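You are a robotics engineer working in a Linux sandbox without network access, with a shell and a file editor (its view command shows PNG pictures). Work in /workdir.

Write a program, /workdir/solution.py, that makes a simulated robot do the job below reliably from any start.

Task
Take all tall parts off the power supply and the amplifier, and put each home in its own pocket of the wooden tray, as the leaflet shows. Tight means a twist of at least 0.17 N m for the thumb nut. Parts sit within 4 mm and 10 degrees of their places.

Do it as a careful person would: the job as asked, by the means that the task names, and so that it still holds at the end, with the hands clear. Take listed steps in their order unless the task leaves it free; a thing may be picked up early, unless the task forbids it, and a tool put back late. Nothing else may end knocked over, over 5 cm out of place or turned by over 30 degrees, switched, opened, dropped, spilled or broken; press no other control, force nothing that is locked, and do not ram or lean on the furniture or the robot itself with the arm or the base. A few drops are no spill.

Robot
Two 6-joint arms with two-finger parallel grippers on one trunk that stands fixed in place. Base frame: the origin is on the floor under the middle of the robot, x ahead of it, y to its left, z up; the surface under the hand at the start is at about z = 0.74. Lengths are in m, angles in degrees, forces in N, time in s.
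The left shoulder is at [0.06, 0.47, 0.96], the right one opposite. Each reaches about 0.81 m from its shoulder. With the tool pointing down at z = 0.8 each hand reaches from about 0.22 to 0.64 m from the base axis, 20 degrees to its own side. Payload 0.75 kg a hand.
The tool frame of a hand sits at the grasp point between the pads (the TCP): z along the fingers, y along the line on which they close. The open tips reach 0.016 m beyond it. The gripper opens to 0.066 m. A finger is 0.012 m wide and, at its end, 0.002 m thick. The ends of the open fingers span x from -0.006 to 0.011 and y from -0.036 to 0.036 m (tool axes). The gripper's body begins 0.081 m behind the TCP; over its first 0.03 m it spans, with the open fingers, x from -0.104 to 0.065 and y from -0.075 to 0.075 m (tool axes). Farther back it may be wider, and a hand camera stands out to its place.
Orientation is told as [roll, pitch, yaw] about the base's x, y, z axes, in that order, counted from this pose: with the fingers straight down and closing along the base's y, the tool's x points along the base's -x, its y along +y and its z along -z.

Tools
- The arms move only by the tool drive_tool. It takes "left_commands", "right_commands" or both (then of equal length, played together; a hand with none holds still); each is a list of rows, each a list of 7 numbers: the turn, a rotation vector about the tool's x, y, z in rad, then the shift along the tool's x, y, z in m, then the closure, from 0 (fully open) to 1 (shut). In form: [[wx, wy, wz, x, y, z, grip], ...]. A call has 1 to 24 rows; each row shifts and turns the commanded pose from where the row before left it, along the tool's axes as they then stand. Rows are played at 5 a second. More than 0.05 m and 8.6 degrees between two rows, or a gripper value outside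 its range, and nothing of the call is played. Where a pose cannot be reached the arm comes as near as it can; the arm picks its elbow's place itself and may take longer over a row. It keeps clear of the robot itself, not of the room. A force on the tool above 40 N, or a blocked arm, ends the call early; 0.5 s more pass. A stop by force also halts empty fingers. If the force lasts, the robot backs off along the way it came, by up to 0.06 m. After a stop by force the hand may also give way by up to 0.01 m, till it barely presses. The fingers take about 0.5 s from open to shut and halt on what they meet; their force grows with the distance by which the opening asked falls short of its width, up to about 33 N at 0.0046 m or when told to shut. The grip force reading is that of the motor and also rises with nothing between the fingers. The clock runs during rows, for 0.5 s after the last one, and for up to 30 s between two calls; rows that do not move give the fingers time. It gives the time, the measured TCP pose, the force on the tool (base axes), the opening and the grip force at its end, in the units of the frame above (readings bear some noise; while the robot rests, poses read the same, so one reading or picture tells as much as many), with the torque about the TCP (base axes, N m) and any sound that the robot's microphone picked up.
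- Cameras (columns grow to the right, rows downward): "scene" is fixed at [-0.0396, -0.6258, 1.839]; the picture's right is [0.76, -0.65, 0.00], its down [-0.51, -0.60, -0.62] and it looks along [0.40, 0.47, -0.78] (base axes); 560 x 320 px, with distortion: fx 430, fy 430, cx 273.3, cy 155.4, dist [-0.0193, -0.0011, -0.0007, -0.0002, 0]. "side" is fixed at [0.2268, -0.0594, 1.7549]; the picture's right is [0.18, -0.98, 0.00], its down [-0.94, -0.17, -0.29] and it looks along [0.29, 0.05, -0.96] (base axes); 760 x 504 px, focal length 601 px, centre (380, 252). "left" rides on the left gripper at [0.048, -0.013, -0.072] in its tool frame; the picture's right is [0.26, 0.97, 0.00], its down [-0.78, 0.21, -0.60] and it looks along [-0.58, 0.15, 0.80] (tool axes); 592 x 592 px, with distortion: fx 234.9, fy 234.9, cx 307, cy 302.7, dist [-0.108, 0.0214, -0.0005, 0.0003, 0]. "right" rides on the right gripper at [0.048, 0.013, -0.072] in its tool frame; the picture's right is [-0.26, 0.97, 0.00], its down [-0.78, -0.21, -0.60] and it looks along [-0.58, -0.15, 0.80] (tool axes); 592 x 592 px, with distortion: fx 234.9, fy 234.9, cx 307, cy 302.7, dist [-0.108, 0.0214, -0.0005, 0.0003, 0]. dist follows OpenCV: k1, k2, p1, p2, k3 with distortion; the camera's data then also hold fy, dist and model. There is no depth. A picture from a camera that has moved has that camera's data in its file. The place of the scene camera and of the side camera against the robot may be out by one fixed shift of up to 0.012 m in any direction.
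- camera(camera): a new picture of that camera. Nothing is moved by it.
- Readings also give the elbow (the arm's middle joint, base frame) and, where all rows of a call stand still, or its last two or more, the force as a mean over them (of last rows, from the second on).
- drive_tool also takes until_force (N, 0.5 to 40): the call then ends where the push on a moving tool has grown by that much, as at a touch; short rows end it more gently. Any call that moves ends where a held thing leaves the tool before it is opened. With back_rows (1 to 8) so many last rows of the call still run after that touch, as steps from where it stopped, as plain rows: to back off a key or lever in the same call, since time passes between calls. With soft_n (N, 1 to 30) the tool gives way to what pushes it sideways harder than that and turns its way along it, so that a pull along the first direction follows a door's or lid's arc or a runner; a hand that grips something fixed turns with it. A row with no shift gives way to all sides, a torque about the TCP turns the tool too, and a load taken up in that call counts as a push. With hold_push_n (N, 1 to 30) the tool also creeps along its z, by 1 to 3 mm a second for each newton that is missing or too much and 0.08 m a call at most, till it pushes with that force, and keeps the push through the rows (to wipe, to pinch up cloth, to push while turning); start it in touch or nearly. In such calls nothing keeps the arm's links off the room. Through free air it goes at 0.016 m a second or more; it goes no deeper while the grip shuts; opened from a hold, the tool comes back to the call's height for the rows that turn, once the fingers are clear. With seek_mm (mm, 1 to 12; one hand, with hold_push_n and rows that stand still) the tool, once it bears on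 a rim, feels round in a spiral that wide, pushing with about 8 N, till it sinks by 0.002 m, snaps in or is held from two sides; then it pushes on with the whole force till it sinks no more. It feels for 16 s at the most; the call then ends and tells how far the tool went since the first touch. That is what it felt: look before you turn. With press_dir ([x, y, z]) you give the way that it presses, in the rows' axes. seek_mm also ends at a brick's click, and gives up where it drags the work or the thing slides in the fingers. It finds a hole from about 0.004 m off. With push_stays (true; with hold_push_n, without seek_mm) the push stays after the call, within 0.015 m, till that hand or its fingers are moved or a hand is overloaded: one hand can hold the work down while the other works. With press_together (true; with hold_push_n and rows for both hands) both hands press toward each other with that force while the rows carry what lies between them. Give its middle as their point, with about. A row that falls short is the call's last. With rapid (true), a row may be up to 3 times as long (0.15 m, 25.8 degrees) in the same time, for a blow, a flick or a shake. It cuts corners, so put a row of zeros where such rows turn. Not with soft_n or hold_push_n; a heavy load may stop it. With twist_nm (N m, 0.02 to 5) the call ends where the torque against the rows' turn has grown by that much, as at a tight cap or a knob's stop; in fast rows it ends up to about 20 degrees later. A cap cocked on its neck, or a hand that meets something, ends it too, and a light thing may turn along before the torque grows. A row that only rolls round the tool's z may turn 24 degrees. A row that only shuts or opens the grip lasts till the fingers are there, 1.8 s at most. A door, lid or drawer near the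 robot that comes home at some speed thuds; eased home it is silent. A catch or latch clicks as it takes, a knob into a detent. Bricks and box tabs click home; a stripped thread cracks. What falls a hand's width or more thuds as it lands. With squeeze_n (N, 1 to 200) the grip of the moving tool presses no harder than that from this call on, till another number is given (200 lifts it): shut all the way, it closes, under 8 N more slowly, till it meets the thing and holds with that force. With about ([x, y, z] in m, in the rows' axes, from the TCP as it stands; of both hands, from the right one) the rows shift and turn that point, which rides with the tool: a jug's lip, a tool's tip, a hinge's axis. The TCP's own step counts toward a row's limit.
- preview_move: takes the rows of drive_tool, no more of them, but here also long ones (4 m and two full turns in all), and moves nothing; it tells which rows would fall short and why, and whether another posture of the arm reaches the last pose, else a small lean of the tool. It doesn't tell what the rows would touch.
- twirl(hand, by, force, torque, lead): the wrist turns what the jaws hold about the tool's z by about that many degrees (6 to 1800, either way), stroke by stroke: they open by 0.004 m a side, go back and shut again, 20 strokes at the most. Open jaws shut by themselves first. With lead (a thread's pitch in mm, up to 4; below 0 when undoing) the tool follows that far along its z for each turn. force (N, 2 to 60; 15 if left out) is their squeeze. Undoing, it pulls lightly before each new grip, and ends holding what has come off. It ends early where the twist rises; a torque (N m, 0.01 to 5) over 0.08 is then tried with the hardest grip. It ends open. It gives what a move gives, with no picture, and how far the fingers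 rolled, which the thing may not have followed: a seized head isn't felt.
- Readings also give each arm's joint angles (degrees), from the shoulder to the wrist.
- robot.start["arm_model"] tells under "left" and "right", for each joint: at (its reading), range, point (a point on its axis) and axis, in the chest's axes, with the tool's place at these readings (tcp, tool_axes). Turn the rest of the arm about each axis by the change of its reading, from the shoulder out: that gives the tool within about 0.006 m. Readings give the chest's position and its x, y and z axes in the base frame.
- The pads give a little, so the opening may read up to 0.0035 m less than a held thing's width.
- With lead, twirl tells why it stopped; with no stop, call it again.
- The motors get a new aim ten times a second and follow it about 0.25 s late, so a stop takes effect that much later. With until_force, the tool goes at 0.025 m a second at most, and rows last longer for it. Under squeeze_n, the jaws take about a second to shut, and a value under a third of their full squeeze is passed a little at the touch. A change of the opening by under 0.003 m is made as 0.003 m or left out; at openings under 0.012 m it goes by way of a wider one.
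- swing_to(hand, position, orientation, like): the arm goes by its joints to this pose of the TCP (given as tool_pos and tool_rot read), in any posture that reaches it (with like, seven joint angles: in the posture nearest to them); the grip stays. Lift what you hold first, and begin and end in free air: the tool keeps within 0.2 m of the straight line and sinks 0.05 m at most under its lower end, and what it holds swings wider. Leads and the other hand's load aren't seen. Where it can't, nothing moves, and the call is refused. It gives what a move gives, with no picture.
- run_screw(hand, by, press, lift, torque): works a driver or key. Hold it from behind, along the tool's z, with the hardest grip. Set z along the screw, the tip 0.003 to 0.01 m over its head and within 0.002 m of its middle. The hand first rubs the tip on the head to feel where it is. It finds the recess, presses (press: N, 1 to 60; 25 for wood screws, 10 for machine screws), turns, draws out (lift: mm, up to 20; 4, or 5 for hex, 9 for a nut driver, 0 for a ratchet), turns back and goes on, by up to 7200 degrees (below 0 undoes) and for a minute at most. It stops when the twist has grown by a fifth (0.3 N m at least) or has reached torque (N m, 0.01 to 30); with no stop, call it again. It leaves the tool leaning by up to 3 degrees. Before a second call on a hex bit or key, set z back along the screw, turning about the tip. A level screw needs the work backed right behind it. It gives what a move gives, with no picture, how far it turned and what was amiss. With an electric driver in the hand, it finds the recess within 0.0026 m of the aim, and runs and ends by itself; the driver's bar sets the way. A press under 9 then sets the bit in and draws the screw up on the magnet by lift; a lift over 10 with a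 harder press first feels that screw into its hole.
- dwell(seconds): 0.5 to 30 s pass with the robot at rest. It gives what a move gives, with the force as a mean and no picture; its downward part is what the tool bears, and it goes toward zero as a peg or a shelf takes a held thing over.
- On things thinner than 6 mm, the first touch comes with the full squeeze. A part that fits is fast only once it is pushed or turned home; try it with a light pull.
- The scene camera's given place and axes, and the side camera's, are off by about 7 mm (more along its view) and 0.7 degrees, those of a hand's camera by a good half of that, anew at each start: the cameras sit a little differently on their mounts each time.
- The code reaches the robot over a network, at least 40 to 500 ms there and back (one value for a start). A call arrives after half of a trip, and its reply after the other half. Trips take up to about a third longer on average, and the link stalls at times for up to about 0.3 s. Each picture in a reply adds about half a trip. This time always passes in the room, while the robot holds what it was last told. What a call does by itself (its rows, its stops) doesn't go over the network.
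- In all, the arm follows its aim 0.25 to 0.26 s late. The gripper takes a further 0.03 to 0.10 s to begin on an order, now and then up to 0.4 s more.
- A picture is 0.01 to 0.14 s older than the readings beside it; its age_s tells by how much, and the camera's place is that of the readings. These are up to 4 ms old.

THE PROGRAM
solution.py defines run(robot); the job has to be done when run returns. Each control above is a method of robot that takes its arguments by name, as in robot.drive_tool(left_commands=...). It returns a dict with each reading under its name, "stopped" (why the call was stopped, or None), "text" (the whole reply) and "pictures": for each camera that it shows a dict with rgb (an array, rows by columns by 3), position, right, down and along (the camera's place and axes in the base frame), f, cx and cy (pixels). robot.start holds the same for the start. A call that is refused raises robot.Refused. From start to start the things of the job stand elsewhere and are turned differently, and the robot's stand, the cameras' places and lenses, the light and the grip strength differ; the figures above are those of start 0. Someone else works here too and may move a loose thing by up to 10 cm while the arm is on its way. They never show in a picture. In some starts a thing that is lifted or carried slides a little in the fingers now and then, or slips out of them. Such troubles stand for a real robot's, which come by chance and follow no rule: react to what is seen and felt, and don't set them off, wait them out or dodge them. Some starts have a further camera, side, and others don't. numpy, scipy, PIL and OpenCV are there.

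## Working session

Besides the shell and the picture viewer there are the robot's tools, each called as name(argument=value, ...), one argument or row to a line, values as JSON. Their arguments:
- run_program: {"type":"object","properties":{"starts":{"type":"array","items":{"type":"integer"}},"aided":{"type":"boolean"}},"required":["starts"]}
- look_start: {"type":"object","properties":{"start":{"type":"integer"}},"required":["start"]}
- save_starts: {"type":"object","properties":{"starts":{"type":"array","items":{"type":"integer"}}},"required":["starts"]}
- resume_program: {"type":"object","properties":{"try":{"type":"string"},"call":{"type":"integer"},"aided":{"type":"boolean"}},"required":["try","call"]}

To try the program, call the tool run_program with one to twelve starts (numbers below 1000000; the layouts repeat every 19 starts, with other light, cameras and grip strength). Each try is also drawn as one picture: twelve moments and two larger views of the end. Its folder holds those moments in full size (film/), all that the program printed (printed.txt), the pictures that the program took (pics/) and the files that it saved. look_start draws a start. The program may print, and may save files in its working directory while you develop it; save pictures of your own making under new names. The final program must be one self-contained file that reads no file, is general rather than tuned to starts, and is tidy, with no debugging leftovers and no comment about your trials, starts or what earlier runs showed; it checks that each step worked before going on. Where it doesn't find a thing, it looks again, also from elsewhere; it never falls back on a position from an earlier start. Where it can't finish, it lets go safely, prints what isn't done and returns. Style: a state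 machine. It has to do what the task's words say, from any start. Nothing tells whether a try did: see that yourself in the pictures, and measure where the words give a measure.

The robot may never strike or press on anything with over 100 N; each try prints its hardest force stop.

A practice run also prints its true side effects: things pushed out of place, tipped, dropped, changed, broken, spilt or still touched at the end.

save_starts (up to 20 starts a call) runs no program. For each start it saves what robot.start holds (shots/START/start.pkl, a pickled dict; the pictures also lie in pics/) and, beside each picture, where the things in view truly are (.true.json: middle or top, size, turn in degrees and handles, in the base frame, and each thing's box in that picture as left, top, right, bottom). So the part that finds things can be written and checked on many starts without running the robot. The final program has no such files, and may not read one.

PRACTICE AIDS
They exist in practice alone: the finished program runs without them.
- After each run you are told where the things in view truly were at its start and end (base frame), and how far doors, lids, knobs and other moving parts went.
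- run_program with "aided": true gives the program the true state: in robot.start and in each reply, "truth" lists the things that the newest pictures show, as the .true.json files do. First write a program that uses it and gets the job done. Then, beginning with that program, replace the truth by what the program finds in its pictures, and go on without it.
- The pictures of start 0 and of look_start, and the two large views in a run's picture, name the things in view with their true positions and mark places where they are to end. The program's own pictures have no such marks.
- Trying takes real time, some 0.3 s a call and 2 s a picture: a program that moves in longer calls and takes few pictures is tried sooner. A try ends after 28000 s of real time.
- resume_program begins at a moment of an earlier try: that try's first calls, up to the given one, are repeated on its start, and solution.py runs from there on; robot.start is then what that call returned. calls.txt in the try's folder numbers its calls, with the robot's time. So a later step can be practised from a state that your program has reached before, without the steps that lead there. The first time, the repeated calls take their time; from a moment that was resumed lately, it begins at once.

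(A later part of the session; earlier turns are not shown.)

View /workdir/runs/026_start5934/film.png

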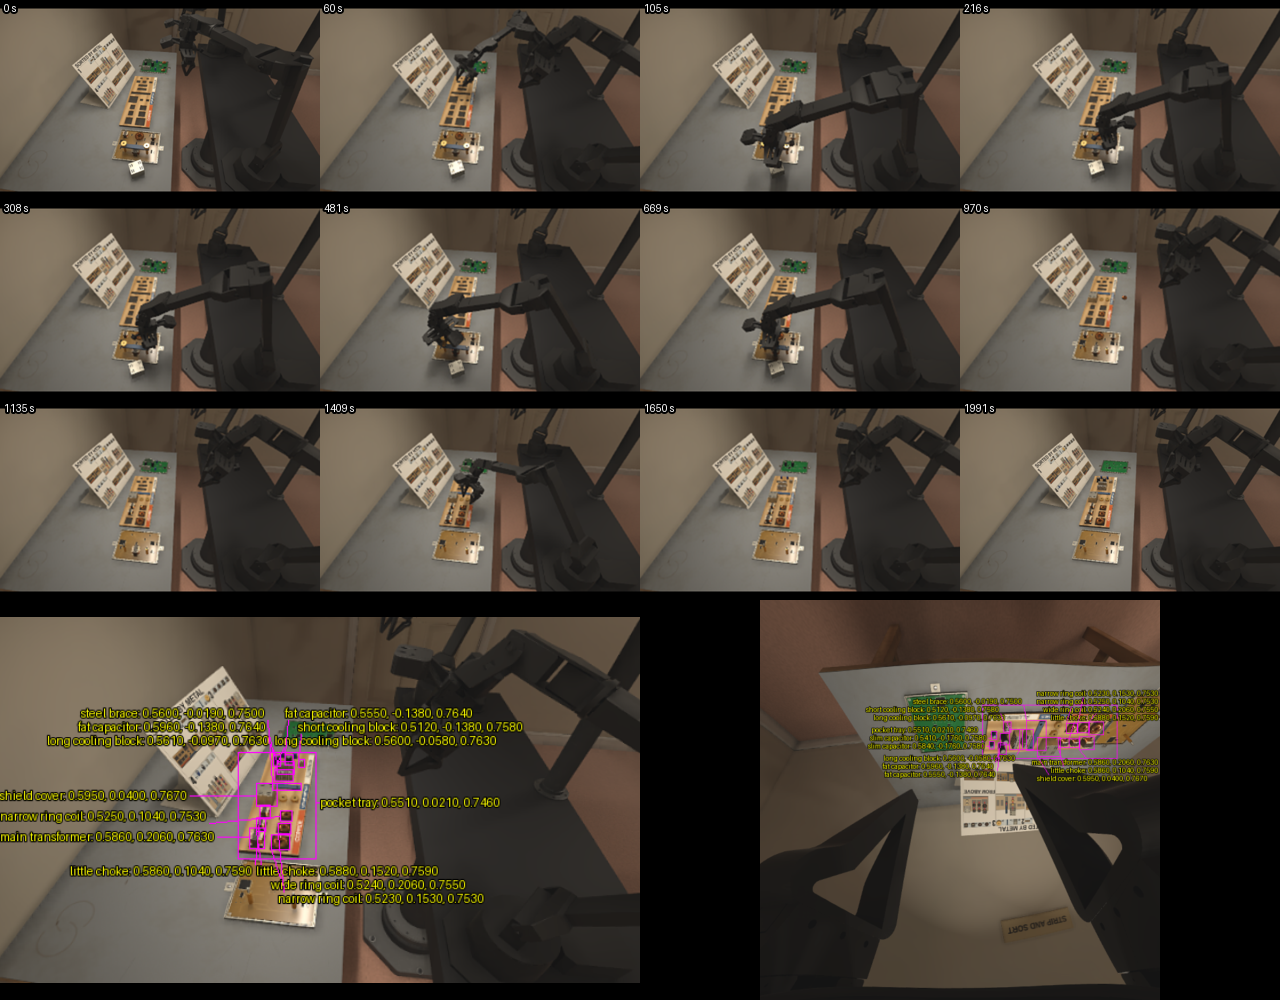

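View /workdir/v/sheet.png

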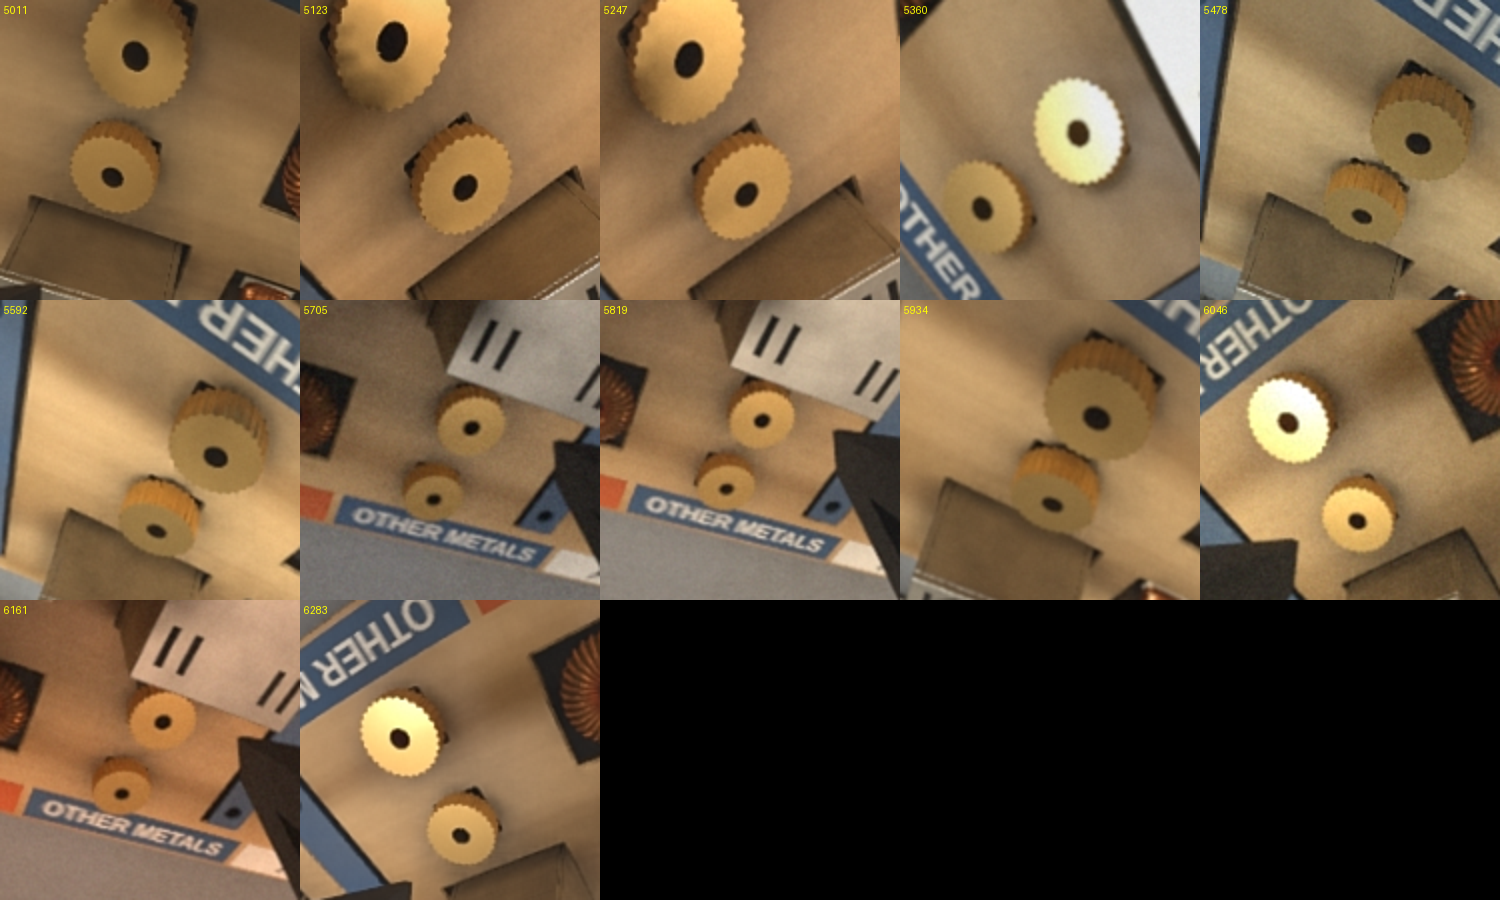

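```bash
cd /workdir && wc -l src/* && cat src/h*.py
```

```text
   210 src/a_geometry.py
   459 src/b_models.py
   434 src/c_vision.py
   164 src/d_arm.py
   185 src/e_bench.py
   234 src/f_plan.py
   358 src/g_work.py
   358 src/h_states.py
  2402 total
# ---------------------------------------------------------------- the job, as a state machine

State = enum.Enum("State", "SURVEY CHOOSE SEARCH REACH UNSCREW GRIP PULL CARRY SET_DOWN RELEASE LET_GO "
                           "INSPECT RECOVER FINISH DONE")

MOST_SURVEYS, MOST_REPEATS, MOST_TRIES, MOST_TROUBLES, RINGS = 4, 5, 20, 80, 3
NUT_STROKE, NUT_PITCH, MOST_STROKES = 300 * DEG, 1 * MM, 16
# Where a part is aimed at its pocket, try after try.
NUDGES = np.array([(0, 0, 0), (0, 0, 0), (1, 1, 0), (-1, -1, 0), (1, -1, 0), (-1, 1, 0)]) * MM


def squared(grasp, planned):
    """The grasp once the fingers have centred the part and turned it square to their pads."""
    about = pose(None, PINCH)
    off = twist_of(inv(planned @ about) @ grasp @ about)
    return planned @ about @ step_of(off * (1, 0, 1, 0, 1, 0)) @ inv(about)


def way_out(T):
    """The way in which the fingers slide off what lies between them, per unit of height."""
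    out = UP - T[:3, 1] * T[2, 1]
    return out / out[2]


class Job(Workplace):
    """Each state is the method of its name, which gives the next state."""

    def __init__(self, robot):
        super().__init__(robot)
        self.failures = Trouble, robot.Refused, ValueError
        self.part = self.leg = self.arm = None
        self.steps = sorted({kind.step for kind in KINDS.values()})
        self.surveys = self.repeats = self.troubles = self.misses = self.ring = 0
        self.surveyed = self.just_seen = False

    def run(self):
        state = State.SURVEY
        while state is not State.DONE:
            try:
                state = getattr(self, state.name.lower())()
            except self.failures as trouble:
                print(f"{state.name.lower()}: {trouble}")
                self.troubles += 1
                state = State.RECOVER if self.troubles < MOST_TROUBLES + 3 else State.DONE
        left = [part.kind.name for part in self.bench.parts if part.state != "home"]
        print("Not in the tray: " + ", ".join(left) if left else "All parts are in their pockets.")

    def survey(self):
        """Calibrates both arms and finds tray, boards, leaflet and cover.  The tray has to stay put meanwhile."""
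        self.surveys += 1
        for arm in self.arms.values():
            self.park(arm)
        self.calibration.forget()
        self.found.clear()
        on_tray = []
        for hand, arm in self.arms.items():
            on_tray += self.calibrate(arm, "tray", TRAY_VIEWS)[1:]
            self.calibrate(arm, BOARD_OF[hand], BOARD_VIEWS)
        self.travel(self.arms["left"], mirrored("left", *LOOKOUTS["tray"][0]))
        on_tray.append(self.look(self.arms["left"]))
        if self.surveys < MOST_SURVEYS and any(view.landmarks["tray"] is False for view in on_tray):
            raise Trouble("the tray isn't where it was")
        self.overlook()
        self.bench.leaflet = self.find_leaflet(self.overview.views + on_tray)
        for part in self.overview.poses:
            part.before = self.overview
        self.surveyed = True
        return State.CHOOSE

    def due(self):
        """The parts that the leaflet has called for so far and that aren't home."""
        return [part for part in self.bench.parts if part.state != "home" and part.kind.step <= self.steps[0]]

    def choose(self):
        """Looks for what is lost; then plans the next carry of the part under way, else by the leaflet's order."""
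        self.arm, order = None, list(KINDS.values())
        self.overlook()
        parts = [part for part in self.due() if part.tries < MOST_TRIES and self.bench.is_free(part)]
        parts.sort(key=lambda part: (part.state != "lost", order.index(part.kind), part.state == "mounted"))
        for (_, state), group in itertools.groupby(parts, lambda part: (part.kind, part.state)):
            if state == "lost":
                self.part = next(group)
                return State.SEARCH
            leg, part = min(((Planner(self.bench, part).plan(), part) for part in group), key=lambda o: o[0].cost)
            if np.isfinite(leg.cost):
                self.just_seen &= part is self.part
                self.part, self.leg, self.arm, self.misses = part, leg, self.arms[leg.hand], 0
                part.tries += 1
                return State.REACH
        return State.INSPECT

    def search(self):
        """Finds a part whose place isn't known.  After each search in vain the next one goes farther."""
        part = self.part
        part.tries += 1
        T = self.find(part, self.ring)
        if T is None:
            self.ring = (self.ring + 1) % RINGS
            if not self.ring:
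                part.tries = MOST_TRIES
            raise Trouble(f"the {part.kind.name} wasn't found")
        self.just_seen, self.ring = True, 0
        part.finds += (T,)
        self.note(part, T)
        if not part.before:
            part.before = Overview(self.overview.views, self.bench.poses())
        return State.CHOOSE

    def note(self, part, T):
        """Takes down where a part has been seen."""
        pocket = self.bench.pocket_at(part, T)
        if pocket:
            self.bench.put(part, self.bench.home(pocket), "home", pocket)
        else:
            level = part.kind.levelled(T)
            self.bench.put(part, level if gap_between(level, T)[1] < 4 * DEG else T,
                           "mounted" if self.bench.on_stud(part, T) else "loose")

    def taken_for(self):
        """The pose that the fingers take the part to have."""
        return self.bench.pose_of(self.part) @ self.leg.stance.offset

    def reach(self):
        """Brings the hand over the part and makes sure that the part is there."""
        arm, part = self.arm, self.part
        self.travel(arm, self.above(arm, self.taken_for() @ self.leg.grasp, 0.035, FULL_GAP))
        if arm.closure > 0:
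            arm.open(FULL_GAP)
        view, mounted = self.look(arm), part.state == "mounted"
        shift, turn = (0.7, 0.2) if mounted else (1.5, 2)
        fit = self.fit_part(part, [view], self.bench.pose_of(part), (shift, shift, 0.2), (0.2, 0.2, turn))
        trusted, self.just_seen = self.just_seen and part.tries > 3 or mounted and part.tries == 1, False
        if self.likeness(part, [view], fit) >= FAIRLY:
            self.bench.put(part, fit.pose, part.state)
        elif not trusted:
            part.lose()
            return State.CHOOSE
        return State.UNSCREW if mounted and part.kind.name == "nut" else State.GRIP

    def come_over(self, grasp):
        """Narrows the fingers and brings their tips to just above the part."""
        arm, goal = self.arm, self.taken_for() @ grasp
        arm.open(self.leg.width + self.leg.stance.wider + 2 * self.leg.stance.play + MM)
        top = apply(self.bench.pose_of(self.part), self.part.kind.corners)[:, 2].max()
        over = shifted(goal, way_out(goal) * (top - apply(goal, both_fingers(arm.gap))[:, 2].min() + 4 * MM))
        arm.move(over)
        arm.settle(over, FINGER_TIP, 2 * MM, 3 * MM, 2)

    def close_on(self, grasp):
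        """Lowers the open fingers round the part and shuts them."""
        arm, kind, goal = self.arm, self.part.kind, self.taken_for() @ grasp
        slack = np.clip(0.18 * np.ptp(apply(self.taken_for(), kind.corners)[:, 2]), 1.5 * MM, 3.5 * MM)
        arm.move(goal, 0.006)
        arm.settle(goal, FINGER_TIP, 1.5 * MM, 1.2 * MM, 2)
        for deeper in (0, 1, 1.5, 2):
            if arm.miss(goal, FINGER_TIP)[2] > slack:
                arm.move(raised(goal, -deeper * MM))
        if arm.miss(goal, FINGER_TIP)[2] > slack:
            raise Trouble(f"the fingers didn't get down round the {kind.name}")
        arm.shut()
        if not -4.5 * MM < arm.gap - self.leg.width < 2 * MM + self.leg.stance.wider:
            raise Trouble(f"the fingers didn't close on the {kind.name}")
        T, self.part.before, self.part.finds = self.bench.pose_of(self.part), self.overview, ()
        arm.hold = Hold(kind, squared(inv(kind.turned(T, self.taken_for()[:3, :3] @ T[:3, :3].T)) @ arm.tool, grasp),
                        arm.gap)

    def grip(self):
        self.come_over(self.leg.grasp)
        self.close_on(self.leg.grasp)
        return State.PULL

    def unscrew(self):
        """Turns the nut stroke by stroke; near the stud's end it is tried with a light pull."""
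        arm, part = self.arm, self.part

        def grasp_at(spin):
            turn = arm.joints(self.bench.pose_of(part) @ self.leg.grasp)[5] - spin
            return pose(rot_z(turn)) @ self.leg.grasp

        def arc(start):
            return [arm.joints(self.bench.pose_of(part) @ grasp_at(spin))
                    for spin in np.linspace(start, -start, 38)[1:]]

        half = NUT_STROKE / 2
        self.travel(arm, self.above(arm, self.bench.pose_of(part) @ grasp_at(half), 0.02))
        self.come_over(grasp_at(half))
        for _ in range(MOST_STROKES):
            self.close_on(grasp_at(half))
            arm.follow(arc(half), free=False)
            part.place.local = raised(part.place.local, NUT_PITCH * NUT_STROKE / (2 * math.pi))
            if part.place.local[2, 3] > (STUD_TOP - 2) * MM and self.rises(arm.tool):
                part.state = "held"
                arm.move(self.above(arm, arm.tool, 0.01), 0.008, free=False)
                return State.CARRY
            arm.play([arm.neutral()])
            arm.open(self.leg.width + 2 * PLAY + 2 * MM)
            arm.follow(arc(-half), free=False)
        raise Trouble("the nut doesn't come off")

    def rises(self, start):
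        """Whether the hand follows a light pull upward.  The arm gives a little even where the thing holds."""
        for height in (0.012, 0.018):
            self.arm.move(raised(start, height), 0.004, free=False)
            if self.arm.tool[2, 3] - start[2, 3] < height * 0.4:
                return False
        return self.arm.tool[2, 3] - start[2, 3] > 0.011

    def pull(self):
        """Draws the part straight off its seat, rocking it if it holds on."""
        arm, start = self.arm, self.arm.tool
        about = pose(None, PINCH)
        for height, rock in ((0.01, 0), (0.012, 3), (0.012, -3), (0.016, 5), (0.016, -5), (0.02, 7), (0.02, -7)):
            arm.move(raised(start @ about @ pose(rot_x(rock * DEG)) @ inv(about), height), 0.004, free=False)
            if arm.tool[2, 3] - start[2, 3] > 0.6 * height:
                self.part.state = "held"
                arm.move(self.above(arm, start, 0.02), 0.008, free=False)
                return State.CARRY
        raise Trouble(f"the {self.part.kind.name} doesn't come off")

    def replan(self, home=True):
        """Plans the rest of the carry for the way the part is held now."""
        self.part.tries += 1
        self.leg = Planner(self.bench, self.part).plan_held(self.arm, self.leg.width, home)
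        return State.CARRY if np.isfinite(self.leg.cost) and self.part.tries < MOST_TRIES else State.LET_GO

    def held_as_planned(self):
        return np.less(gap_between(self.arm.hold.grasp @ pose(None, PINCH), self.leg.grasp @ pose(None, PINCH)),
                       (4 * MM, 6 * DEG)).all()

    def carry(self):
        """Takes the part over its goal, and checks the goal and how the part sits in the fingers."""
        arm = self.arm
        if not self.held_as_planned():
            return self.replan()
        for looked_for_tray in (False, True):
            self.travel(arm, self.above(arm, self.bench.pose_at(self.leg.goal) @ arm.hold.grasp, 0.025))
            view = self.look(arm)
            if view.landmarks["tray"] is not False or looked_for_tray:
                break
            tray = self.calibration.landmark("tray")
            self.find_landmark(arm, "tray")
            if np.greater(gap_between(tray, self.calibration.landmark("tray")), (4 * MM, 1.5 * DEG)).any():
                return self.replan()
        if not self.learn_grasp(arm, view) and abs(arm.gap - arm.hold.gap) > 3 * MM:
            return State.LET_GO
        return State.SET_DOWN if self.held_as_planned() else self.replan()

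    def set_down(self):
        """Lowers the part till it bears; its height then tells whether it is in its pocket."""
        arm, grasp = self.arm, self.arm.hold.grasp
        depth = POCKET_DEPTH if self.leg.pocket else 0
        fall = fall_into_pocket(grasp) if self.leg.pocket else 0
        foot = inv(grasp)[:3, 3]
        goal = shifted(self.bench.pose_at(self.leg.goal) @ grasp, NUDGES[self.misses])
        over = raised(goal, depth + 3 * MM)
        arm.move(over, 0.008)
        arm.settle(over, foot, (1 if depth else 2.5) * MM, 2 * MM, 5)
        arm.move(raised(goal, fall - 3 * MM), 0.003, free=False)
        self.calibration.loosen("tray", 0.6 * MM, 0.2 * DEG)
        height = arm.miss(goal, foot)[2]
        if height < fall - 2 * MM:
            arm.move(raised(goal, fall - 5.5 * MM), 0.003, free=False)
        if depth - fall < 2 * MM or height < (fall + depth) / 2:
            return State.RELEASE
        arm.move(raised(goal, 0.018), 0.006, free=False)
        self.misses = (self.misses + 1) % len(NUDGES)
        if self.misses:
            return State.CARRY
        self.part.setbacks += (goal,)
        return self.replan(home=False)

    def release(self):
        """Lets go, rises and looks whether the part stands as it should."""
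        arm, part = self.arm, self.part
        arm.play([arm.neutral()])
        goal, tool = self.bench.pose_at(self.leg.goal), arm.tool
        if not self.leg.pocket:
            goal = shifted(goal, ((tool @ inv(arm.hold.grasp))[:3, 3] - goal[:3, 3]) * (1, 1, 0))
        self.bench.put(part, goal, "loose")
        arm.open(max(self.leg.width, arm.gap) + 2 * PLAY)
        arm.move(self.above(arm, shifted(arm.tool, way_out(goal @ self.leg.grasp) * 0.035), 0, FULL_GAP), 0.008)
        arm.open(FULL_GAP)
        T = self.standing(part, [self.look(arm)])
        if T is None or self.leg.pocket and not self.bench.pocket_at(part, T):
            part.setbacks += (tool,)
            part.lose()
        else:
            self.note(part, T)
        return State.CHOOSE

    def let_go(self):
        """Puts the part down on the nearest free place, however it hangs in the fingers."""
        arm, kind, relief = self.arm, self.part.kind, Relief(self.bench)
        middle = apply(arm.tool @ inv(arm.hold.grasp), kind.middle)
        spot, _ = min(relief.level_spots(), key=lambda entry: np.linalg.norm(entry[0] - middle)
                      + 10 * max(0, kind.radius + 0.015 - entry[1])
                      + 10 * max(0, np.linalg.norm((entry[0] - arm.shoulder[:3, 3])[:2]) - 0.58))
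        T = within_reach(arm, shifted(arm.tool, (spot - middle) * (1, 1, 0)))
        T = raised(T, -relief.room(T[None], arm.points(), 2)[0])
        self.travel(arm, self.above(arm, T, 0.02))
        arm.move(T, 0.004, free=False)
        self.back_off()
        return State.CHOOSE if self.troubles < MOST_TROUBLES else State.FINISH

    def back_off(self):
        """Opens the fingers and lifts the hand; a part that they had is to be looked for."""
        arm, part = self.arm, self.part
        if part.state == "held":
            self.bench.put(part, arm.tool @ inv(arm.hold.grasp), "lost")
        elif part.state != "mounted":
            part.lose()
        arm.hold = None
        if arm.gap > 3 * MM:
            arm.open(arm.gap + 2 * PLAY)
        arm.move(within_reach(arm, raised(arm.tool, max(0.02, TABLE_Z + 0.11 - arm.tool[2, 3]))), 0.008, free=False)

    def inspect(self):
        """Ends a step of the leaflet with a look over the tray; what doesn't sit in its pocket gets further tries."""
        stretches = np.linspace(-0.165, 0.165, 4)
        for k, x in enumerate(stretches):
            parts = [part for part in self.bench.parts
                     if part.state == "home" and np.abs(stretches - part.pocket[0] * MM).argmin() == k]
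            views = self.look_round(apply(self.calibration.landmark("tray"), np.array([x, 0, 0]))) if parts else []
            for part in parts if views else []:
                T = self.standing(part, views)
                if T is None or not self.bench.pocket_at(part, T):
                    part.lose()
        if self.due() and self.repeats < MOST_REPEATS:
            self.repeats += 1
            for part in self.due():
                part.tries = MOST_TRIES // 2
                if part.state == "loose":
                    part.lose()
        else:
            self.steps.pop(0)
        return State.CHOOSE if self.steps else State.FINISH

    def recover(self):
        """Gets the hand clear after something went wrong."""
        arm, giving_up = self.arm, self.troubles >= MOST_TROUBLES
        if not self.surveyed:
            return State.SURVEY if self.surveys < MOST_SURVEYS else State.FINISH
        if arm and self.part.state == "held" and arm.holding:
            arm.move(self.above(arm, arm.tool, 0.015), 0.008, free=False)
            return State.LET_GO if giving_up else self.replan()
        if arm:
            self.part.setbacks += (arm.tool,)
            self.back_off()
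        return State.FINISH if giving_up else State.CHOOSE

    def finish(self):
        for arm in self.arms.values():
            self.park(arm)
        return State.DONE


def run(robot):
    Job(robot).run()
```

```bash
cd /workdir && cat src/g*.py
```

```text
# ---------------------------------------------------------------- moving about and looking

def mirrored(hand, x, y, z, heading, lean):
    """A tool pose that is given for the left hand, or its mirror image for the right."""
    s = SIDE[hand]
    return pose(tool_rotation(s * heading * DEG, lean * DEG), (x, s * y, z))


def within_reach(arm, T, reach=0.597):
    """The pose drawn in toward the shoulder, if the arm can't stretch to it."""
    wrist = T[:3, 3] - T[:3, 2] * HAND_LENGTH - arm.shoulder[:3, 3]
    share = math.sqrt(reach ** 2 - wrist[2] ** 2) / math.hypot(wrist[0], wrist[1])
    return shifted(T, np.array([wrist[0], wrist[1], 0]) * min(0, share - 1))


PARKED = (0.29, 0.32, 1.14, -15, 28)
LOOKOUTS = {
    "tray": [(0.41, 0.06, 0.95, -5, 25), (0.45, 0.1, 0.97, -35, 20), (0.36, 0.0, 0.99, -15, 20)],
    "board": [(0.44, 0.34, 0.95, 0, 22), (0.48, 0.3, 0.97, 20, 15), (0.4, 0.42, 0.99, -20, 20)],
}
# Poses for calibrating, as offsets from a landmark's middle.
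TRAY_VIEWS = [(-0.02, 0.15, 0.11, -75, 5), (0.0, 0.02, 0.1, -40, 38), (-0.07, 0.13, 0.1, 15, 12),
              (-0.09, 0.04, 0.11, -110, 10)]
BOARD_VIEWS = [(0.05, 0.0, 0.13, 0, 5), (0.01, -0.05, 0.13, -80, 10), (0.0, 0.05, 0.13, 70, 10)]
SURE = 0.38
# How well a part has to show, against its usual clarity.
BEYOND_DOUBT, PLAINLY, LIKELY, FAIRLY, PERHAPS = 0.92, 0.8, 0.7, 0.55, 0.42


class Trail:
    """Where on the bench a part may have got to: how much has changed round each point of a grid."""
    PITCH, MARKED = 1.5 * MM, 0.3

    def __init__(self, part, points, changes):
        self.kind, self.points, self.finds = part.kind, points, part.finds
        self.strength = cv2.GaussianBlur(changes, (0, 0), min(0.5 * part.kind.radius, 0.014) / self.PITCH)
        self.former = part.before.poses.get(part) if part.before else None

    def distances(self, point):
        return np.linalg.norm((self.points - point)[..., :2], axis=-1)

    def clues(self):
        """The likeliest points first.  Its former place is among them: if it is back there, nothing has changed."""
        left, found = self.strength.copy(), []
        while len(found) < 4 and left.max() > 0.05:
            found.append((left.max(), self.points[np.unravel_index(left.argmax(), left.shape)]))
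            left[self.distances(found[-1][1]) < 0.02 + 1.3 * self.kind.radius] = 0
        if self.former is not None:
            found.append((self.MARKED, apply(self.former, self.kind.middle)))
        return [point for _, point in sorted(found, key=lambda entry: -entry[0])]

    def favour(self, T):
        """How far the changes speak for a pose; having been found there in vain speaks against it."""
        strength = self.strength[self.distances(apply(T, self.kind.middle)) < 8 * MM].max(initial=0)
        if self.former is not None and self.kind.apart(T, self.former)[0] < self.kind.radius + 5 * MM:
            strength = max(strength, self.MARKED)
        in_vain = sum(self.kind.apart(T, other)[0] < 8 * MM for other in self.finds)
        return np.clip(strength - self.MARKED, -0.25, 0.25) - 0.1 * in_vain


class Workplace:
    """The robot at its bench."""

    def __init__(self, robot):
        chest = np.array(robot.start["chest position"])
        self.calibration = Calibration({hand: (chest + robot.start["arm_model"][hand]["point"][1]).round(3)
                                        for hand in HANDS})
        self.arms = {hand: Arm(robot, hand, self.calibration) for hand in HANDS}
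        self.bench = Bench(self.calibration)
        self.found, self.overview, self.table_hue = set(), None, {}

    # ------------------------------------------------------------ moving

    def go(self, arm, goal):
        """Goes up, across and down, no higher than it takes to clear everything."""
        if not arm.known:
            arm.regain_command()
        start, points = arm.tool, arm.points()
        relief = Relief(self.bench) if self.found == set(LANDMARKS) else None
        low = min(start[2, 3], goal[2, 3])
        for rise in np.arange(0, 0.2, 0.008):
            up, down = (within_reach(arm, raised(T, max(0, low + rise - T[2, 3]))) for T in (start, goal))
            across = subdivided(arm.joints(up), arm.joints(down), 0.012, 3 * DEG)
            poses = np.array([up] + [self.calibration.tool(arm.hand, q) for q in across])
            if relief is None or relief.room(poses, points, 14).min() > 12 * MM:
                break
        path = arm.line(start, up, 0.015) + [arm.joints(up)] if gap_between(start, up)[0] > MM else []
        path += subdivided(arm.joints(up), arm.joints(down), 0.035, 7.5 * DEG)
        path += [arm.joints(down)] + arm.line(down, goal, 0.015) if gap_between(down, goal)[0] > MM else []
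        arm.follow(path)

    def park(self, arm):
        if np.greater(gap_between(arm.tool, mirrored(arm.hand, *PARKED)), (0.02, 4 * DEG)).any():
            self.go(arm, mirrored(arm.hand, *PARKED))
            arm.known = False

    def travel(self, arm, goal):
        """Goes there once the other arm is out of the way."""
        self.park(self.arms[OTHER[arm.hand]])
        self.go(arm, goal)

    def above(self, arm, T, least, gap=None):
        """The pose raised by least or more, till the hand is clear of everything."""
        room = Relief(self.bench).room(T[None], arm.points(gap), 14)[0]
        return within_reach(arm, raised(T, max(least, 14 * MM - room)))

    # ------------------------------------------------------------ landmarks

    def learn_fingers(self, arm, view):
        seen, spread = self.calibration.expect(arm.hand, view.q, "fingers")
        view.fingers = []
        fit = best_fit([(view, [])], finger_shape(view.gap), view.pose @ seen, spread)
        if fit.support > 0.55:
            self.calibration.learn(arm.hand, view.q, "fingers", inv(view.pose) @ fit.pose, fit.information)
        arm.place_view(view)

    def learn_landmark(self, arm, view, name):
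        """True if the landmark is where it is expected, False if it isn't, None if it is out of sight."""
        bodies = self.bench.bodies() if self.found == set(LANDMARKS) else []
        if arm.hold:
            bodies += [(body, view.tool @ inv(arm.hold.grasp), 2 * MM) for body in arm.hold.kind.shape.bodies]
        seen, spread = self.calibration.expect(arm.hand, view.q, name)
        if len(view.visible(LANDMARKS[name], view.pose @ seen, bodies)) < 50:
            return None
        fit = best_fit([(view, bodies)], LANDMARKS[name], view.pose @ seen, spread)
        if fit.support < SURE or fit.count < 40:
            return False
        self.calibration.learn(arm.hand, view.q, name, inv(view.pose) @ fit.pose, fit.information)
        arm.place_view(view)
        return True

    def look(self, arm):
        """Takes a picture and learns from the landmarks in it."""
        view = arm.picture()
        view.landmarks = {name: self.learn_landmark(arm, view, name)
                          for name in ("tray", BOARD_OF[arm.hand]) if name in self.found}
        return view

    def discover(self, view, name):
        """Searches a whole picture for a landmark."""
        if name == "tray":
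            middle, size, yaws = (0.5, 0.0), (0.5, 0.5), np.r_[-132:-47:4, 48:133:4]
        else:
            middle, size, yaws = (0.5, 0.345 * SIDE[view.hand]), (0.45, 0.4), np.r_[-110:-69:4]
        _, guess = match_plan(view, name, middle, size, yaws * DEG)
        fit = best_fit([(view, [])], LANDMARKS[name], guess, spread_of([4, 4, 7], [2.2, 2.2, 1.2]), tries=8)
        return fit if fit.support > SURE and fit.count > 80 else None

    def find_landmark(self, arm, name):
        """Looks for a landmark from one lookout after another."""
        for lookout in LOOKOUTS["tray" if name == "tray" else "board"]:
            self.travel(arm, mirrored(arm.hand, *lookout))
            view = arm.picture()
            if not any(entry[0] == arm.hand for entry in self.calibration.history):
                self.learn_fingers(arm, view)
            fit = self.discover(view, name)
            if fit:
                if name not in self.found or self.found == set(LANDMARKS):
                    self.calibration.set_landmark(name, fit.pose, 0.05, 6 * DEG)
                    self.found.add(name)
                self.calibration.learn(arm.hand, view.q, name, inv(view.pose) @ fit.pose, fit.information)
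                return view
        raise Trouble(f"the {name} wasn't found")

    def calibrate(self, arm, name, offsets):
        """Finds a landmark and looks at it from all sides; gives the views."""
        views = [self.find_landmark(arm, name)]
        for offset in offsets:
            self.calibration.reconsider()
            middle = self.calibration.landmark(name)[:3, 3]
            self.travel(arm, within_reach(arm, shifted(mirrored(arm.hand, *offset), middle)))
            views.append(self.look(arm))
        self.calibration.reconsider()
        return views

    def sights(self, views, but=None):
        """The views as the calibration now places them, each with what may stand in its way."""
        for view in views:
            self.arms[view.hand].place_view(view)
        bodies = self.bench.bodies(but) + [(TrayTop, self.calibration.landmark("tray"), 0.3 * MM)]
        return [(view, bodies) for view in views]

    def find_leaflet(self, views):
        """The leaflet's pose, or None; the first two views should show most of it."""
        guess, sights = flat_pose(0.69, 0.0, TABLE_Z, 0.0), self.sights(views)
        spread = spread_of([28, 65, 0], [0, 0, 8])[:, [0, 1, 5]]
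        rough = [best_fit([sight], LEAFLET, guess, spread, tries=8).pose for sight in sights[:2]]
        fit = max((refine(sights, LEAFLET, T, spread, reaches=(9, 6, 4, 3, 2)) for T in rough),
                  key=lambda fit: fit.support)
        return fit.pose if fit.support > 0.3 else None

    # ------------------------------------------------------------ parts

    def fit_part(self, part, views, guess, shift, turn, tries=4):
        """The part's best fit near a guess; shift and turn are spreads along and round the base's axes."""
        spread = spread_of(shift, turn, pose(guess[:3, :3].T, part.kind.middle))
        return best_fit(self.sights(views, part), part.kind.shape, guess, spread, tries)

    def fit_held(self, arm, view, shift, turn):
        """The held part's best fit; shift and turn are spreads along and round the tool's axes."""
        spread = spread_of(shift, turn, arm.hold.grasp @ pose(None, PINCH))
        return best_fit([(view, [])], arm.hold.kind.shape, view.tool @ inv(arm.hold.grasp), spread)

    def learn_grasp(self, arm, view):
        """Finds how the part sits in the fingers now; tells whether it was seen."""
        kind = arm.hold.kind
        fit = self.fit_held(arm, view, (1.5, 0.3, 2.5), (0.7, 4, 0.7))
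        if kind.clearness(fit) < PLAINLY:
            slid = self.fit_held(arm, view, (4, 1.5, 5), (5, 16, 7))
            fit = slid if kind.clearness(slid) > kind.clearness(fit) + 0.2 else fit
        if kind.clearness(fit) >= FAIRLY:
            arm.hold.grasp = inv(fit.pose) @ view.tool
        return kind.clearness(fit) >= FAIRLY

    def likeness(self, part, views, fit):
        """How well a fit's edges show, less what its colour speaks against it."""
        kind, seen = part.kind, [np.zeros((0, 2))]
        points = apply(fit.pose, kind.middle + 0.8 * (kind.cloud - kind.middle))
        for view, bodies in self.sights(views, part):
            colours = hues(view.sample(view.project(points[None])))
            seen.append(colours[view.shows(points, bodies)] - self.table_hue[view.hand])
        seen = np.concatenate(seen)
        off = np.linalg.norm(np.linspace(*kind.tints) - np.median(seen, 0), axis=1).min() if len(seen) else 0.0
        return kind.clearness(fit) - 1.5 * max(0.0, off - 0.13)

    def standing(self, part, views):
        """The part's pose if it is seen to stand about where it is thought to, else None."""
        expected, kind = self.bench.pose_of(part), part.kind
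        level = self.fit_part(part, views, expected, (1.3, 1.3, 0.4), (0.5, 0.5, 2.5))
        free = self.fit_part(part, views, expected, 2.5, 5)
        if self.likeness(part, views, level) < FAIRLY or kind.clearness(free) > kind.clearness(level) + 0.2:
            return None
        return right_way_round(self.sights(views, part), kind, level.pose, expected[:3, 2])

    def viewpoints(self, point, count):
        """An arm, and poses from which its camera sees a point from sides as far apart as may be."""
        turns = [tool_rotation(heading * DEG, lean * DEG)
                 for heading in range(-180, 180, 20) for lean in (0, 12, 24, 40)]
        poses = np.array([pose(R, point - R @ (0.01, 0, distance)) for R in turns for distance in (0.1, 0.13, 0.18)])
        room = Relief(self.bench).room(poses, np.r_[both_fingers(FULL_GAP), BODY_POINTS], 14)
        free = (room > 20 * MM) & (poses[:, 2, 3] > TABLE_Z + 0.095)
        far = 8 * np.linalg.norm(poses[:, :3, 3] - point, axis=1)
        costs = {hand: np.where(free, posture_costs(self.calibration.shoulders[hand], poses) + far, np.inf)
                 for hand in HANDS}
        hand = min(HANDS, key=lambda hand: np.minimum(np.sort(costs[hand])[:40], 20).sum())
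        bearings, cost, chosen = unit((poses @ camera_mount(hand))[:, :3, 3] - point), costs[hand], []
        while len(chosen) < count and np.isfinite(cost).any():
            chosen.append(poses[cost.argmin()])
            cost = cost + 5 * np.exp(-(np.linalg.norm(bearings - bearings[cost.argmin()], axis=1) / 0.45) ** 2)
        return self.arms[hand], chosen

    def look_round(self, point):
        """Views of a point from several sides.  If they miss the tray, that is found anew."""
        arm, poses = self.viewpoints(point, 3)
        views = []
        for T in poses:
            self.travel(arm, T)
            if arm.closure > 0:
                arm.open(FULL_GAP)
            views.append(self.look(arm))
        tray_seen = [view.landmarks["tray"] for view in views]
        if tray_seen.count(False) > tray_seen.count(True):
            self.find_landmark(arm, "tray")
        return views

    def rests(self, part, T, relief, bare):
        """Whether a part can lie at this pose: on something, and in nothing."""
        cloud = apply(T, part.kind.cloud)
        inside = [body.distance(apply(inv(place), cloud)).min() for body, place, _ in self.bench.bodies(part)]
        return (min(inside) > -4 * MM and bare.room(T[None], part.kind.cloud, -3)[0] > -3 * MM
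                and relief.room(T[None], part.kind.cloud, 3)[0] < 4 * MM)

    def hunt(self, part, views, middle, reach):
        """Fits of a part that lies within reach of the middle in whatever way."""
        kind, relief, bare = part.kind, Relief(self.bench, but=part), Relief(self.bench, bare=True)
        pitch = np.clip(np.ptp(kind.corners, axis=0).min() / 8, 2 * MM, 4 * MM)
        step = np.clip(2 * pitch / kind.radius, 6 * DEG, 20 * DEG)
        marks = np.arange(-reach, reach + pitch / 2, pitch)
        strips = np.array_split(marks, math.ceil(len(marks) * pitch / 0.05))
        tiles = [middle + np.array(list(itertools.product(xs, ys, [0]))) for xs in strips for ys in strips]
        guesses = [self.bench.pose_of(part), *self.bench.seats(kind), *map(self.bench.home, POCKETS[kind.name])]
        guesses = [T for T in guesses if np.linalg.norm((apply(T, kind.middle) - middle)[:2]) < 2 * reach]
        for side, leaning in itertools.product(kind.sides(), (False, True)):
            groups = relief.resting_poses(kind, kind.attitudes(step, [side]), tiles, step, leaning)
            guesses += sweep(self.sights(views, part), kind, groups, pitch, 3)
        fits = [self.fit_part(part, views, T, 2.5, 5) for T in guesses]
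        for _ in range(2):
            fits.append(self.fit_part(part, views, max(fits, key=lambda fit: fit.support * fit.count ** 0.3).pose,
                                      3.5, 7, tries=14))
        return [fit for fit in fits if self.rests(part, fit.pose, relief, bare)]

    def overlook(self):
        """Parks both hands and takes their pictures of the bench."""
        for arm in self.arms.values():
            self.park(arm)
            if arm.closure > 0:
                arm.open(FULL_GAP)
        self.overview = Overview([arm.picture() for arm in self.arms.values()], self.bench.poses())
        self.table_hue = {view.hand: np.median(hues(view.image[::4, ::4]), 0) for view in self.overview.views}

    def changes(self, part, points):
        """At a grid of points, what has changed since before the part last moved, known moves aside.
        If the part has never been seen: what stands out on the bare table."""
        now, before = self.overview, part.before or self.overview
        unmoved = [thing for thing, T in now.poses.items()
                   if part.before and thing in before.poses and gap_between(T, before.poses[thing])[0] < 4 * MM]
        bodies = [(body, T, 5 * MM) for thing, T in [*now.poses.items(), *before.poses.items()]
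                  if thing not in unmoved for body in thing.kind.shape.bodies]
        bodies += [] if part.before else [(body, self.calibration.landmark(name), 5 * MM) for name, body in SLABS]
        bodies += [] if self.bench.leaflet is None else [(LEAFLET_BODY, self.bench.leaflet, 0.01)]
        over_table = Relief(self.bench, bare=True).under(points, 10 if part.before else -15) > TABLE_Z - MM
        total = np.zeros(over_table.shape)
        for earlier, view in zip(before.views, now.views):
            (a, shown_then), (b, shown) = (ground_colours(v, bodies, points) for v, _ in self.sights([earlier, view]))
            shown = cv2.erode((shown & shown_then & over_table).astype(np.uint8), np.ones((5, 5))) > 0
            total += differences(a if part.before else surroundings(b, shown), b, shown)
        return total

    def trail(self, part):
        xs, ys = np.arange(-0.02, 0.54, Trail.PITCH), np.arange(-0.62, 0.62, Trail.PITCH)
        points = apply(self.bench.table(), np.stack(np.meshgrid(xs, ys, [0.016]), -1)[:, :, 0])
        return Trail(part, points, self.changes(part, points))

    def sighting(self, part, trail, middle, reach):
        """Looks for a part round one point; gives the merit of the best find there, and its pose."""
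        views = self.look_round(middle) if Relief(self.bench).under(middle, 30) > TABLE_Z - MM else []
        rated = [(self.likeness(part, views, fit) + trail.favour(fit.pose), fit)
                 for fit in (self.hunt(part, views, middle, reach) if views else [])]
        if not rated:
            return 0.0, None
        merit, fit = max(rated, key=lambda entry: (entry[0] - 0.4) * math.sqrt(entry[1].count))
        last = self.bench.pose_of(part)
        fallen = unit(apply(fit.pose, part.kind.middle) - apply(last, part.kind.middle))
        top = 2 * UP + last[:3, 2] + 0.7 * fallen
        return merit, right_way_round(self.sights(views, part), part.kind, fit.pose, top)

    def find(self, part, ring):
        """Looks for a part along its trail, then in this ring round its last place; gives its pose, or None."""
        trail, last = self.trail(part), apply(self.bench.pose_of(part), part.kind.middle)
        reach, best, found = 0.015 + 0.5 * part.kind.radius, LIKELY, None
        near = trail.clues()
        near += [last] * all(np.linalg.norm((last - point)[:2]) > 0.7 * reach for point in near)
        for middle in near:
            merit, T = self.sighting(part, trail, middle, reach)
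            if merit >= BEYOND_DOUBT:
                return T
            if merit >= best:
                best, found = merit, T
        if found is not None or not ring:
            return found
        for middle in last + radials(6 * ring) * 0.075 * ring:
            merit, T = self.sighting(part, trail, middle, 0.05)
            if merit >= PERHAPS:
                merit, T = self.sighting(part, trail, apply(T, part.kind.middle), reach)
                if merit >= FAIRLY:
                    return T
        return None
```

```bash
cd /workdir && cat src/e*.py; grep -n "coil" src/*.py; grep -n -A22 "^POCKETS" src/b*.py
```

```text
# ---------------------------------------------------------------- the bench and what lies on it

@dataclass
class Place:
    """A pose against a landmark."""
    base: str
    local: np.ndarray


@dataclass
class Overview:
    """The bench as both parked hands saw it, and the poses of the parts that stood on it then."""
    views: list
    poses: dict


@dataclass(eq=False)
class Part:
    """Its state is 'mounted', 'loose', 'held', 'lost' or 'home'.  before is an overview from before it
    last moved, finds are the poses at which it has been found since, and setbacks are the poses of the tool
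    in which gripping it or setting it down went wrong."""
    kind: Kind
    place: Place
    state: str
    pocket: tuple = None
    tries: int = 0
    before: Overview = None
    finds: tuple = ()
    setbacks: tuple = ()

    def lose(self):
        self.state, self.pocket = "lost", None


# The table, in millimetres: how far its front edge lies before the boards' middles, its depth and its width.
TABLE_FRONT, TABLE_DEPTH, TABLE_WIDTH = 165, 650, 1200


class Bench:
    def __init__(self, calibration):
        self.calibration = calibration
        self.parts = [Part(KINDS[name], Place(board, pose(None, np.array(at) * MM)), "mounted")
                      for board, seats in SEATS.items() for name, *at in seats]
        self.parts.append(Part(KINDS["cover"], Place("supply", np.eye(4)), "lost"))
        self.leaflet = None

    def pose_at(self, place):
        return self.calibration.landmark(place.base) @ place.local

    def pose_of(self, part):
        return self.pose_at(part.place)

    def place(self, kind, T):
        """A pose, tied to the tray if it lies on that, else to the nearer board."""
        middle = apply(T, kind.middle)
        on_tray = np.abs(apply(inv(self.calibration.landmark("tray")), middle)[:2]) < np.array(TRAY_SIZE[:2]) * MM / 2
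        base = "tray" if on_tray.all() else BOARD_OF["left" if middle[1] > 0 else "right"]
        return Place(base, inv(self.calibration.landmark(base)) @ T)

    def put(self, part, T, state, pocket=None):
        part.place, part.state, part.pocket = self.place(part.kind, T), state, pocket

    def poses(self):
        return {part: self.pose_of(part) for part in self.parts if part.state in ("mounted", "loose", "home")}

    def bodies(self, but=None):
        """Everything that stands on the bench, as (body, pose, margin)."""
        parts = [(body, T, MM) for part, T in self.poses().items() if part is not but
                 for body in part.kind.shape.bodies]
        return parts + [(body, self.calibration.landmark("supply"), -0.5 * MM) for body in STUDS]

    def is_free(self, part):
        return part.state != "mounted" or not any(
            other.kind.name == HELD_BY.get(part.kind.name) and other.state == "mounted" for other in self.parts)

    def free_pockets(self, part):
        return [pocket for pocket in POCKETS[part.kind.name]
                if all(other is part or other.pocket != pocket for other in self.parts)]

    def home(self, pocket):
        return self.calibration.landmark("tray") @ pose(None, (pocket[0] * MM, pocket[1] * MM, -POCKET_DEPTH))

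    def pocket_at(self, part, T):
        """The free pocket that the part sits in at this pose, if any."""
        for pocket in self.free_pockets(part):
            home = self.home(pocket)
            distance, angle = part.kind.apart(T, home)
            if distance < 3.6 * MM and angle < 9.5 * DEG and tilt_of(T) < 6 * DEG and T[2, 3] < home[2, 3] + 2.8 * MM:
                return pocket
        return None

    def seats(self, kind):
        return [self.calibration.landmark(board) @ pose(None, np.array(at) * MM)
                for board, seats in SEATS.items() for name, *at in seats if name == kind.name]

    def on_stud(self, part, T):
        return part.kind.name == "nut" and any(part.kind.apart(T, raised(seat, rise * MM))[0] < 3.5 * MM
                                               for seat in self.seats(part.kind) for rise in (0, 3, 6))

    def table(self):
        """The middle of the table's front edge; the boards are screwed down at a set distance from it."""
        left, right = (self.calibration.landmark(BOARD_OF[hand])[:3, 3] for hand in HANDS)
        middle = flat_pose(*(left + right)[:2] / 2, TABLE_Z, math.atan2(right[0] - left[0], left[1] - right[1]))
        return middle @ pose(None, (-TABLE_FRONT * MM, 0, 0))


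class Relief:
    """The bench as a map of heights with a cell for each square millimetre."""
    CORNER, CELLS = np.array([0.15, -0.75]), (850, 1500)

    def __init__(self, bench, but=None, bare=False):
        self.heights = np.full(self.CELLS, TABLE_Z - 0.05, np.float32)
        self.widened = {0: self.heights}
        landmark = bench.calibration.landmark
        self.lay(bench.table(), (TABLE_DEPTH / 2, 0, TABLE_DEPTH, TABLE_WIDTH), 0)
        for board in SEATS:
            self.lay(landmark(board), (0, 0, 24, 248), -1)
            self.lay(landmark(board), (0, 0, *BOARD_SIZE), 1)
        self.lay(landmark("tray"), (0, 0, *TRAY_SIZE[:2]), 0)
        for pocket in ALL_POCKETS:
            self.lay(landmark("tray"), pocket, -POCKET_DEPTH / MM)
        things = [] if bare else [apply(T, body.corners) for body, T, _ in bench.bodies(but)]
        if bench.leaflet is not None and not bare:
            _, _, (depth, half, height), _ = LEAFLET_CORNERS
            things += [apply(bench.leaflet, box_corners((x, depth + 20), (-half - 6, half + 6),
                                                        [min(1.05, (x + 22) / depth) * height]))
                       for x in np.arange(-8, depth, 8)]
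        for corners in sorted(things, key=lambda corners: corners[:, 2].max()):
            self.paint(corners)

    def lay(self, T, patch, height):
        x, y, width, depth = patch
        self.paint(apply(T, box_corners((x - width / 2, x + width / 2), (y - depth / 2, y + depth / 2), [height])))

    def paint(self, corners):
        outline = cv2.convexHull(((corners[:, :2] - self.CORNER) / MM)[:, ::-1].round().astype(np.int32))
        cv2.fillConvexPoly(self.heights, outline, float(corners[:, 2].max()))

    def cells(self, points):
        cell = np.clip((points[..., :2] - self.CORNER) / MM + 0.5, 0, np.array(self.CELLS) - 1).astype(np.int32)
        return cell[..., 0], cell[..., 1]

    def under(self, points, margin=0):
        """The greatest height within margin (in millimetres) of each point; for a margin below zero, the least."""
        if margin not in self.widened:
            disc = cv2.getStructuringElement(cv2.MORPH_ELLIPSE, (2 * abs(margin) + 1,) * 2)
            self.widened[margin] = (cv2.dilate if margin > 0 else cv2.erode)(self.heights, disc)
        return self.widened[margin][self.cells(points)]

    def room(self, poses, points, margin):
        """For each pose, how high the lowest of the points stands above the map."""
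        world = points @ poses[:, :3, :3].transpose(0, 2, 1) + poses[:, None, :3, 3]
        return (world[..., 2] - self.under(world, margin)).min(1)

    def resting_poses(self, kind, attitudes, tiles, step, leaning):
        """Groups of poses in which a part comes to rest over the tiles' points: level, or else leaning on something."""
        angles = np.arange(1, 5) * min(step, 12 * DEG)
        tilts = [np.eye(3)] + [rot_of(axis * angle) for angle in angles for axis in radials(8) @ rot_z(math.pi / 8)]
        cloud = np.r_[kind.corners, kind.cloud[::math.ceil(len(kind.cloud) / 50)]] - kind.middle
        for attitude, points in itertools.product(attitudes, tiles):
            turns = rot_z(yaw_of(attitude)) @ np.array(tilts) @ rot_z(-yaw_of(attitude)) @ attitude[:3, :3]
            spread = (cloud @ turns.transpose(0, 2, 1))[:, None].astype(np.float32)
            middles = (self.under(points[:, None].astype(np.float32) + spread, -2) - spread[..., 2]).max(2)
            lowest = np.where(middles[0] - middles.min(0) < (0.5 if leaning else 3) * MM, 0, middles.argmin(0))
            for k in np.unique(lowest[lowest > 0] if leaning else lowest[lowest == 0]):
                chosen = (lowest == k) & (middles[k] > TABLE_Z)
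                poses = np.tile(pose(turns[k], -turns[k] @ kind.middle), (chosen.sum(), 1, 1))
                poses[:, :3, 3] += np.c_[points[chosen, :2], middles[k, chosen]]
                if len(poses):
                    yield poses

    def level_spots(self, patch=30):
        """The roomiest point of each patch of bare table or tray top, and the room round it."""
        level = (np.abs(self.heights - TABLE_Z) < 1e-4) | (np.abs(self.heights - TRAY_Z) < 1e-4)
        level &= cv2.morphologyEx(self.heights, cv2.MORPH_GRADIENT, np.ones((3, 3))) < 1e-4
        room = cv2.distanceTransform(level.astype(np.uint8), cv2.DIST_L2, 5) * MM
        spots = []
        for i, j in itertools.product(*(range(0, n, patch) for n in self.CELLS)):
            part = room[i:i + patch, j:j + patch]
            cell = tuple(np.add(np.unravel_index(part.argmax(), part.shape), (i, j)))
            if room[cell] > 8 * MM:
                spots.append((np.r_[self.CORNER + np.array(cell) * MM, self.heights[cell]], room[cell]))
        return spots


src/b_models.py:175:    "wide coil": [(-186, -26.3, 49.2, 49.2)],
src/b_models.py:176:    "narrow coil": [(-132, -26.2, 37.3, 37.3), (-84, -26.2, 37.3, 37.3)],
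src/b_models.py:397:    Kind("narrow coil", 3, Shape([Ring(16, 3.6, 13.9)]), ((0, 33, 8),), 0, 0.45, COPPER, reversible=True),
src/b_models.py:398:    Kind("wide coil", 3, Shape([Ring(21.9, 5.3, 18)]), ((0, 45, 9.5),), 0, 0.45, COPPER, reversible=True),
src/b_models.py:419:    "supply": [("nut", -38, 50, 50.4), ("nut", -38, -50, 50.4), ("brace", -38, 0, 42.4), ("wide coil", 45, 0, 0),
src/b_models.py:421:    "amplifier": [("narrow coil", -54, -68, 0), ("narrow coil", 54, -68, 0), ("slim capacitor", -54, -11, 0),
172:POCKETS = {
173-    "transformer": [(-186, 35.5, 44, 37)],
174-    "choke": [(-132, 35.6, 33, 27), (-84, 35.6, 33, 27)],
175-    "wide coil": [(-186, -26.3, 49.2, 49.2)],
176-    "narrow coil": [(-132, -26.2, 37.3, 37.3), (-84, -26.2, 37.3, 37.3)],
177-    "cover": [(-20, 43.8, 57, 51)],
178-    "nut": [(-20, -6.1, 18, 18), (-20, -43, 18, 18)],
179-    "brace": [(39, 8, 21, 123)],
180-    "long block": [(80, 8, 21, 59), (118, 8, 21, 59)],
181-    "fat capacitor": [(158, 44, 25, 25), (158, 3, 25, 25)],
182-    "short block": [(158, -40, 19, 23)],
183-    "slim capacitor": [(196, 30, 16, 16), (196, -14, 16, 16)],
184-}
185-ALL_POCKETS = [pocket for pockets in POCKETS.values() for pocket in pockets]
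186-
187-
188-class TrayTop:
189-    """Hides what lies behind a pocket's rim."""
190-
191-    @staticmethod
192-    def hides(eye, points, margin):
193-        crossing = (points + (eye - points) * points[:, 2:] / (points[:, 2:] - eye[2]))[:, :2] / MM
194-        pockets = np.array(ALL_POCKETS)
```

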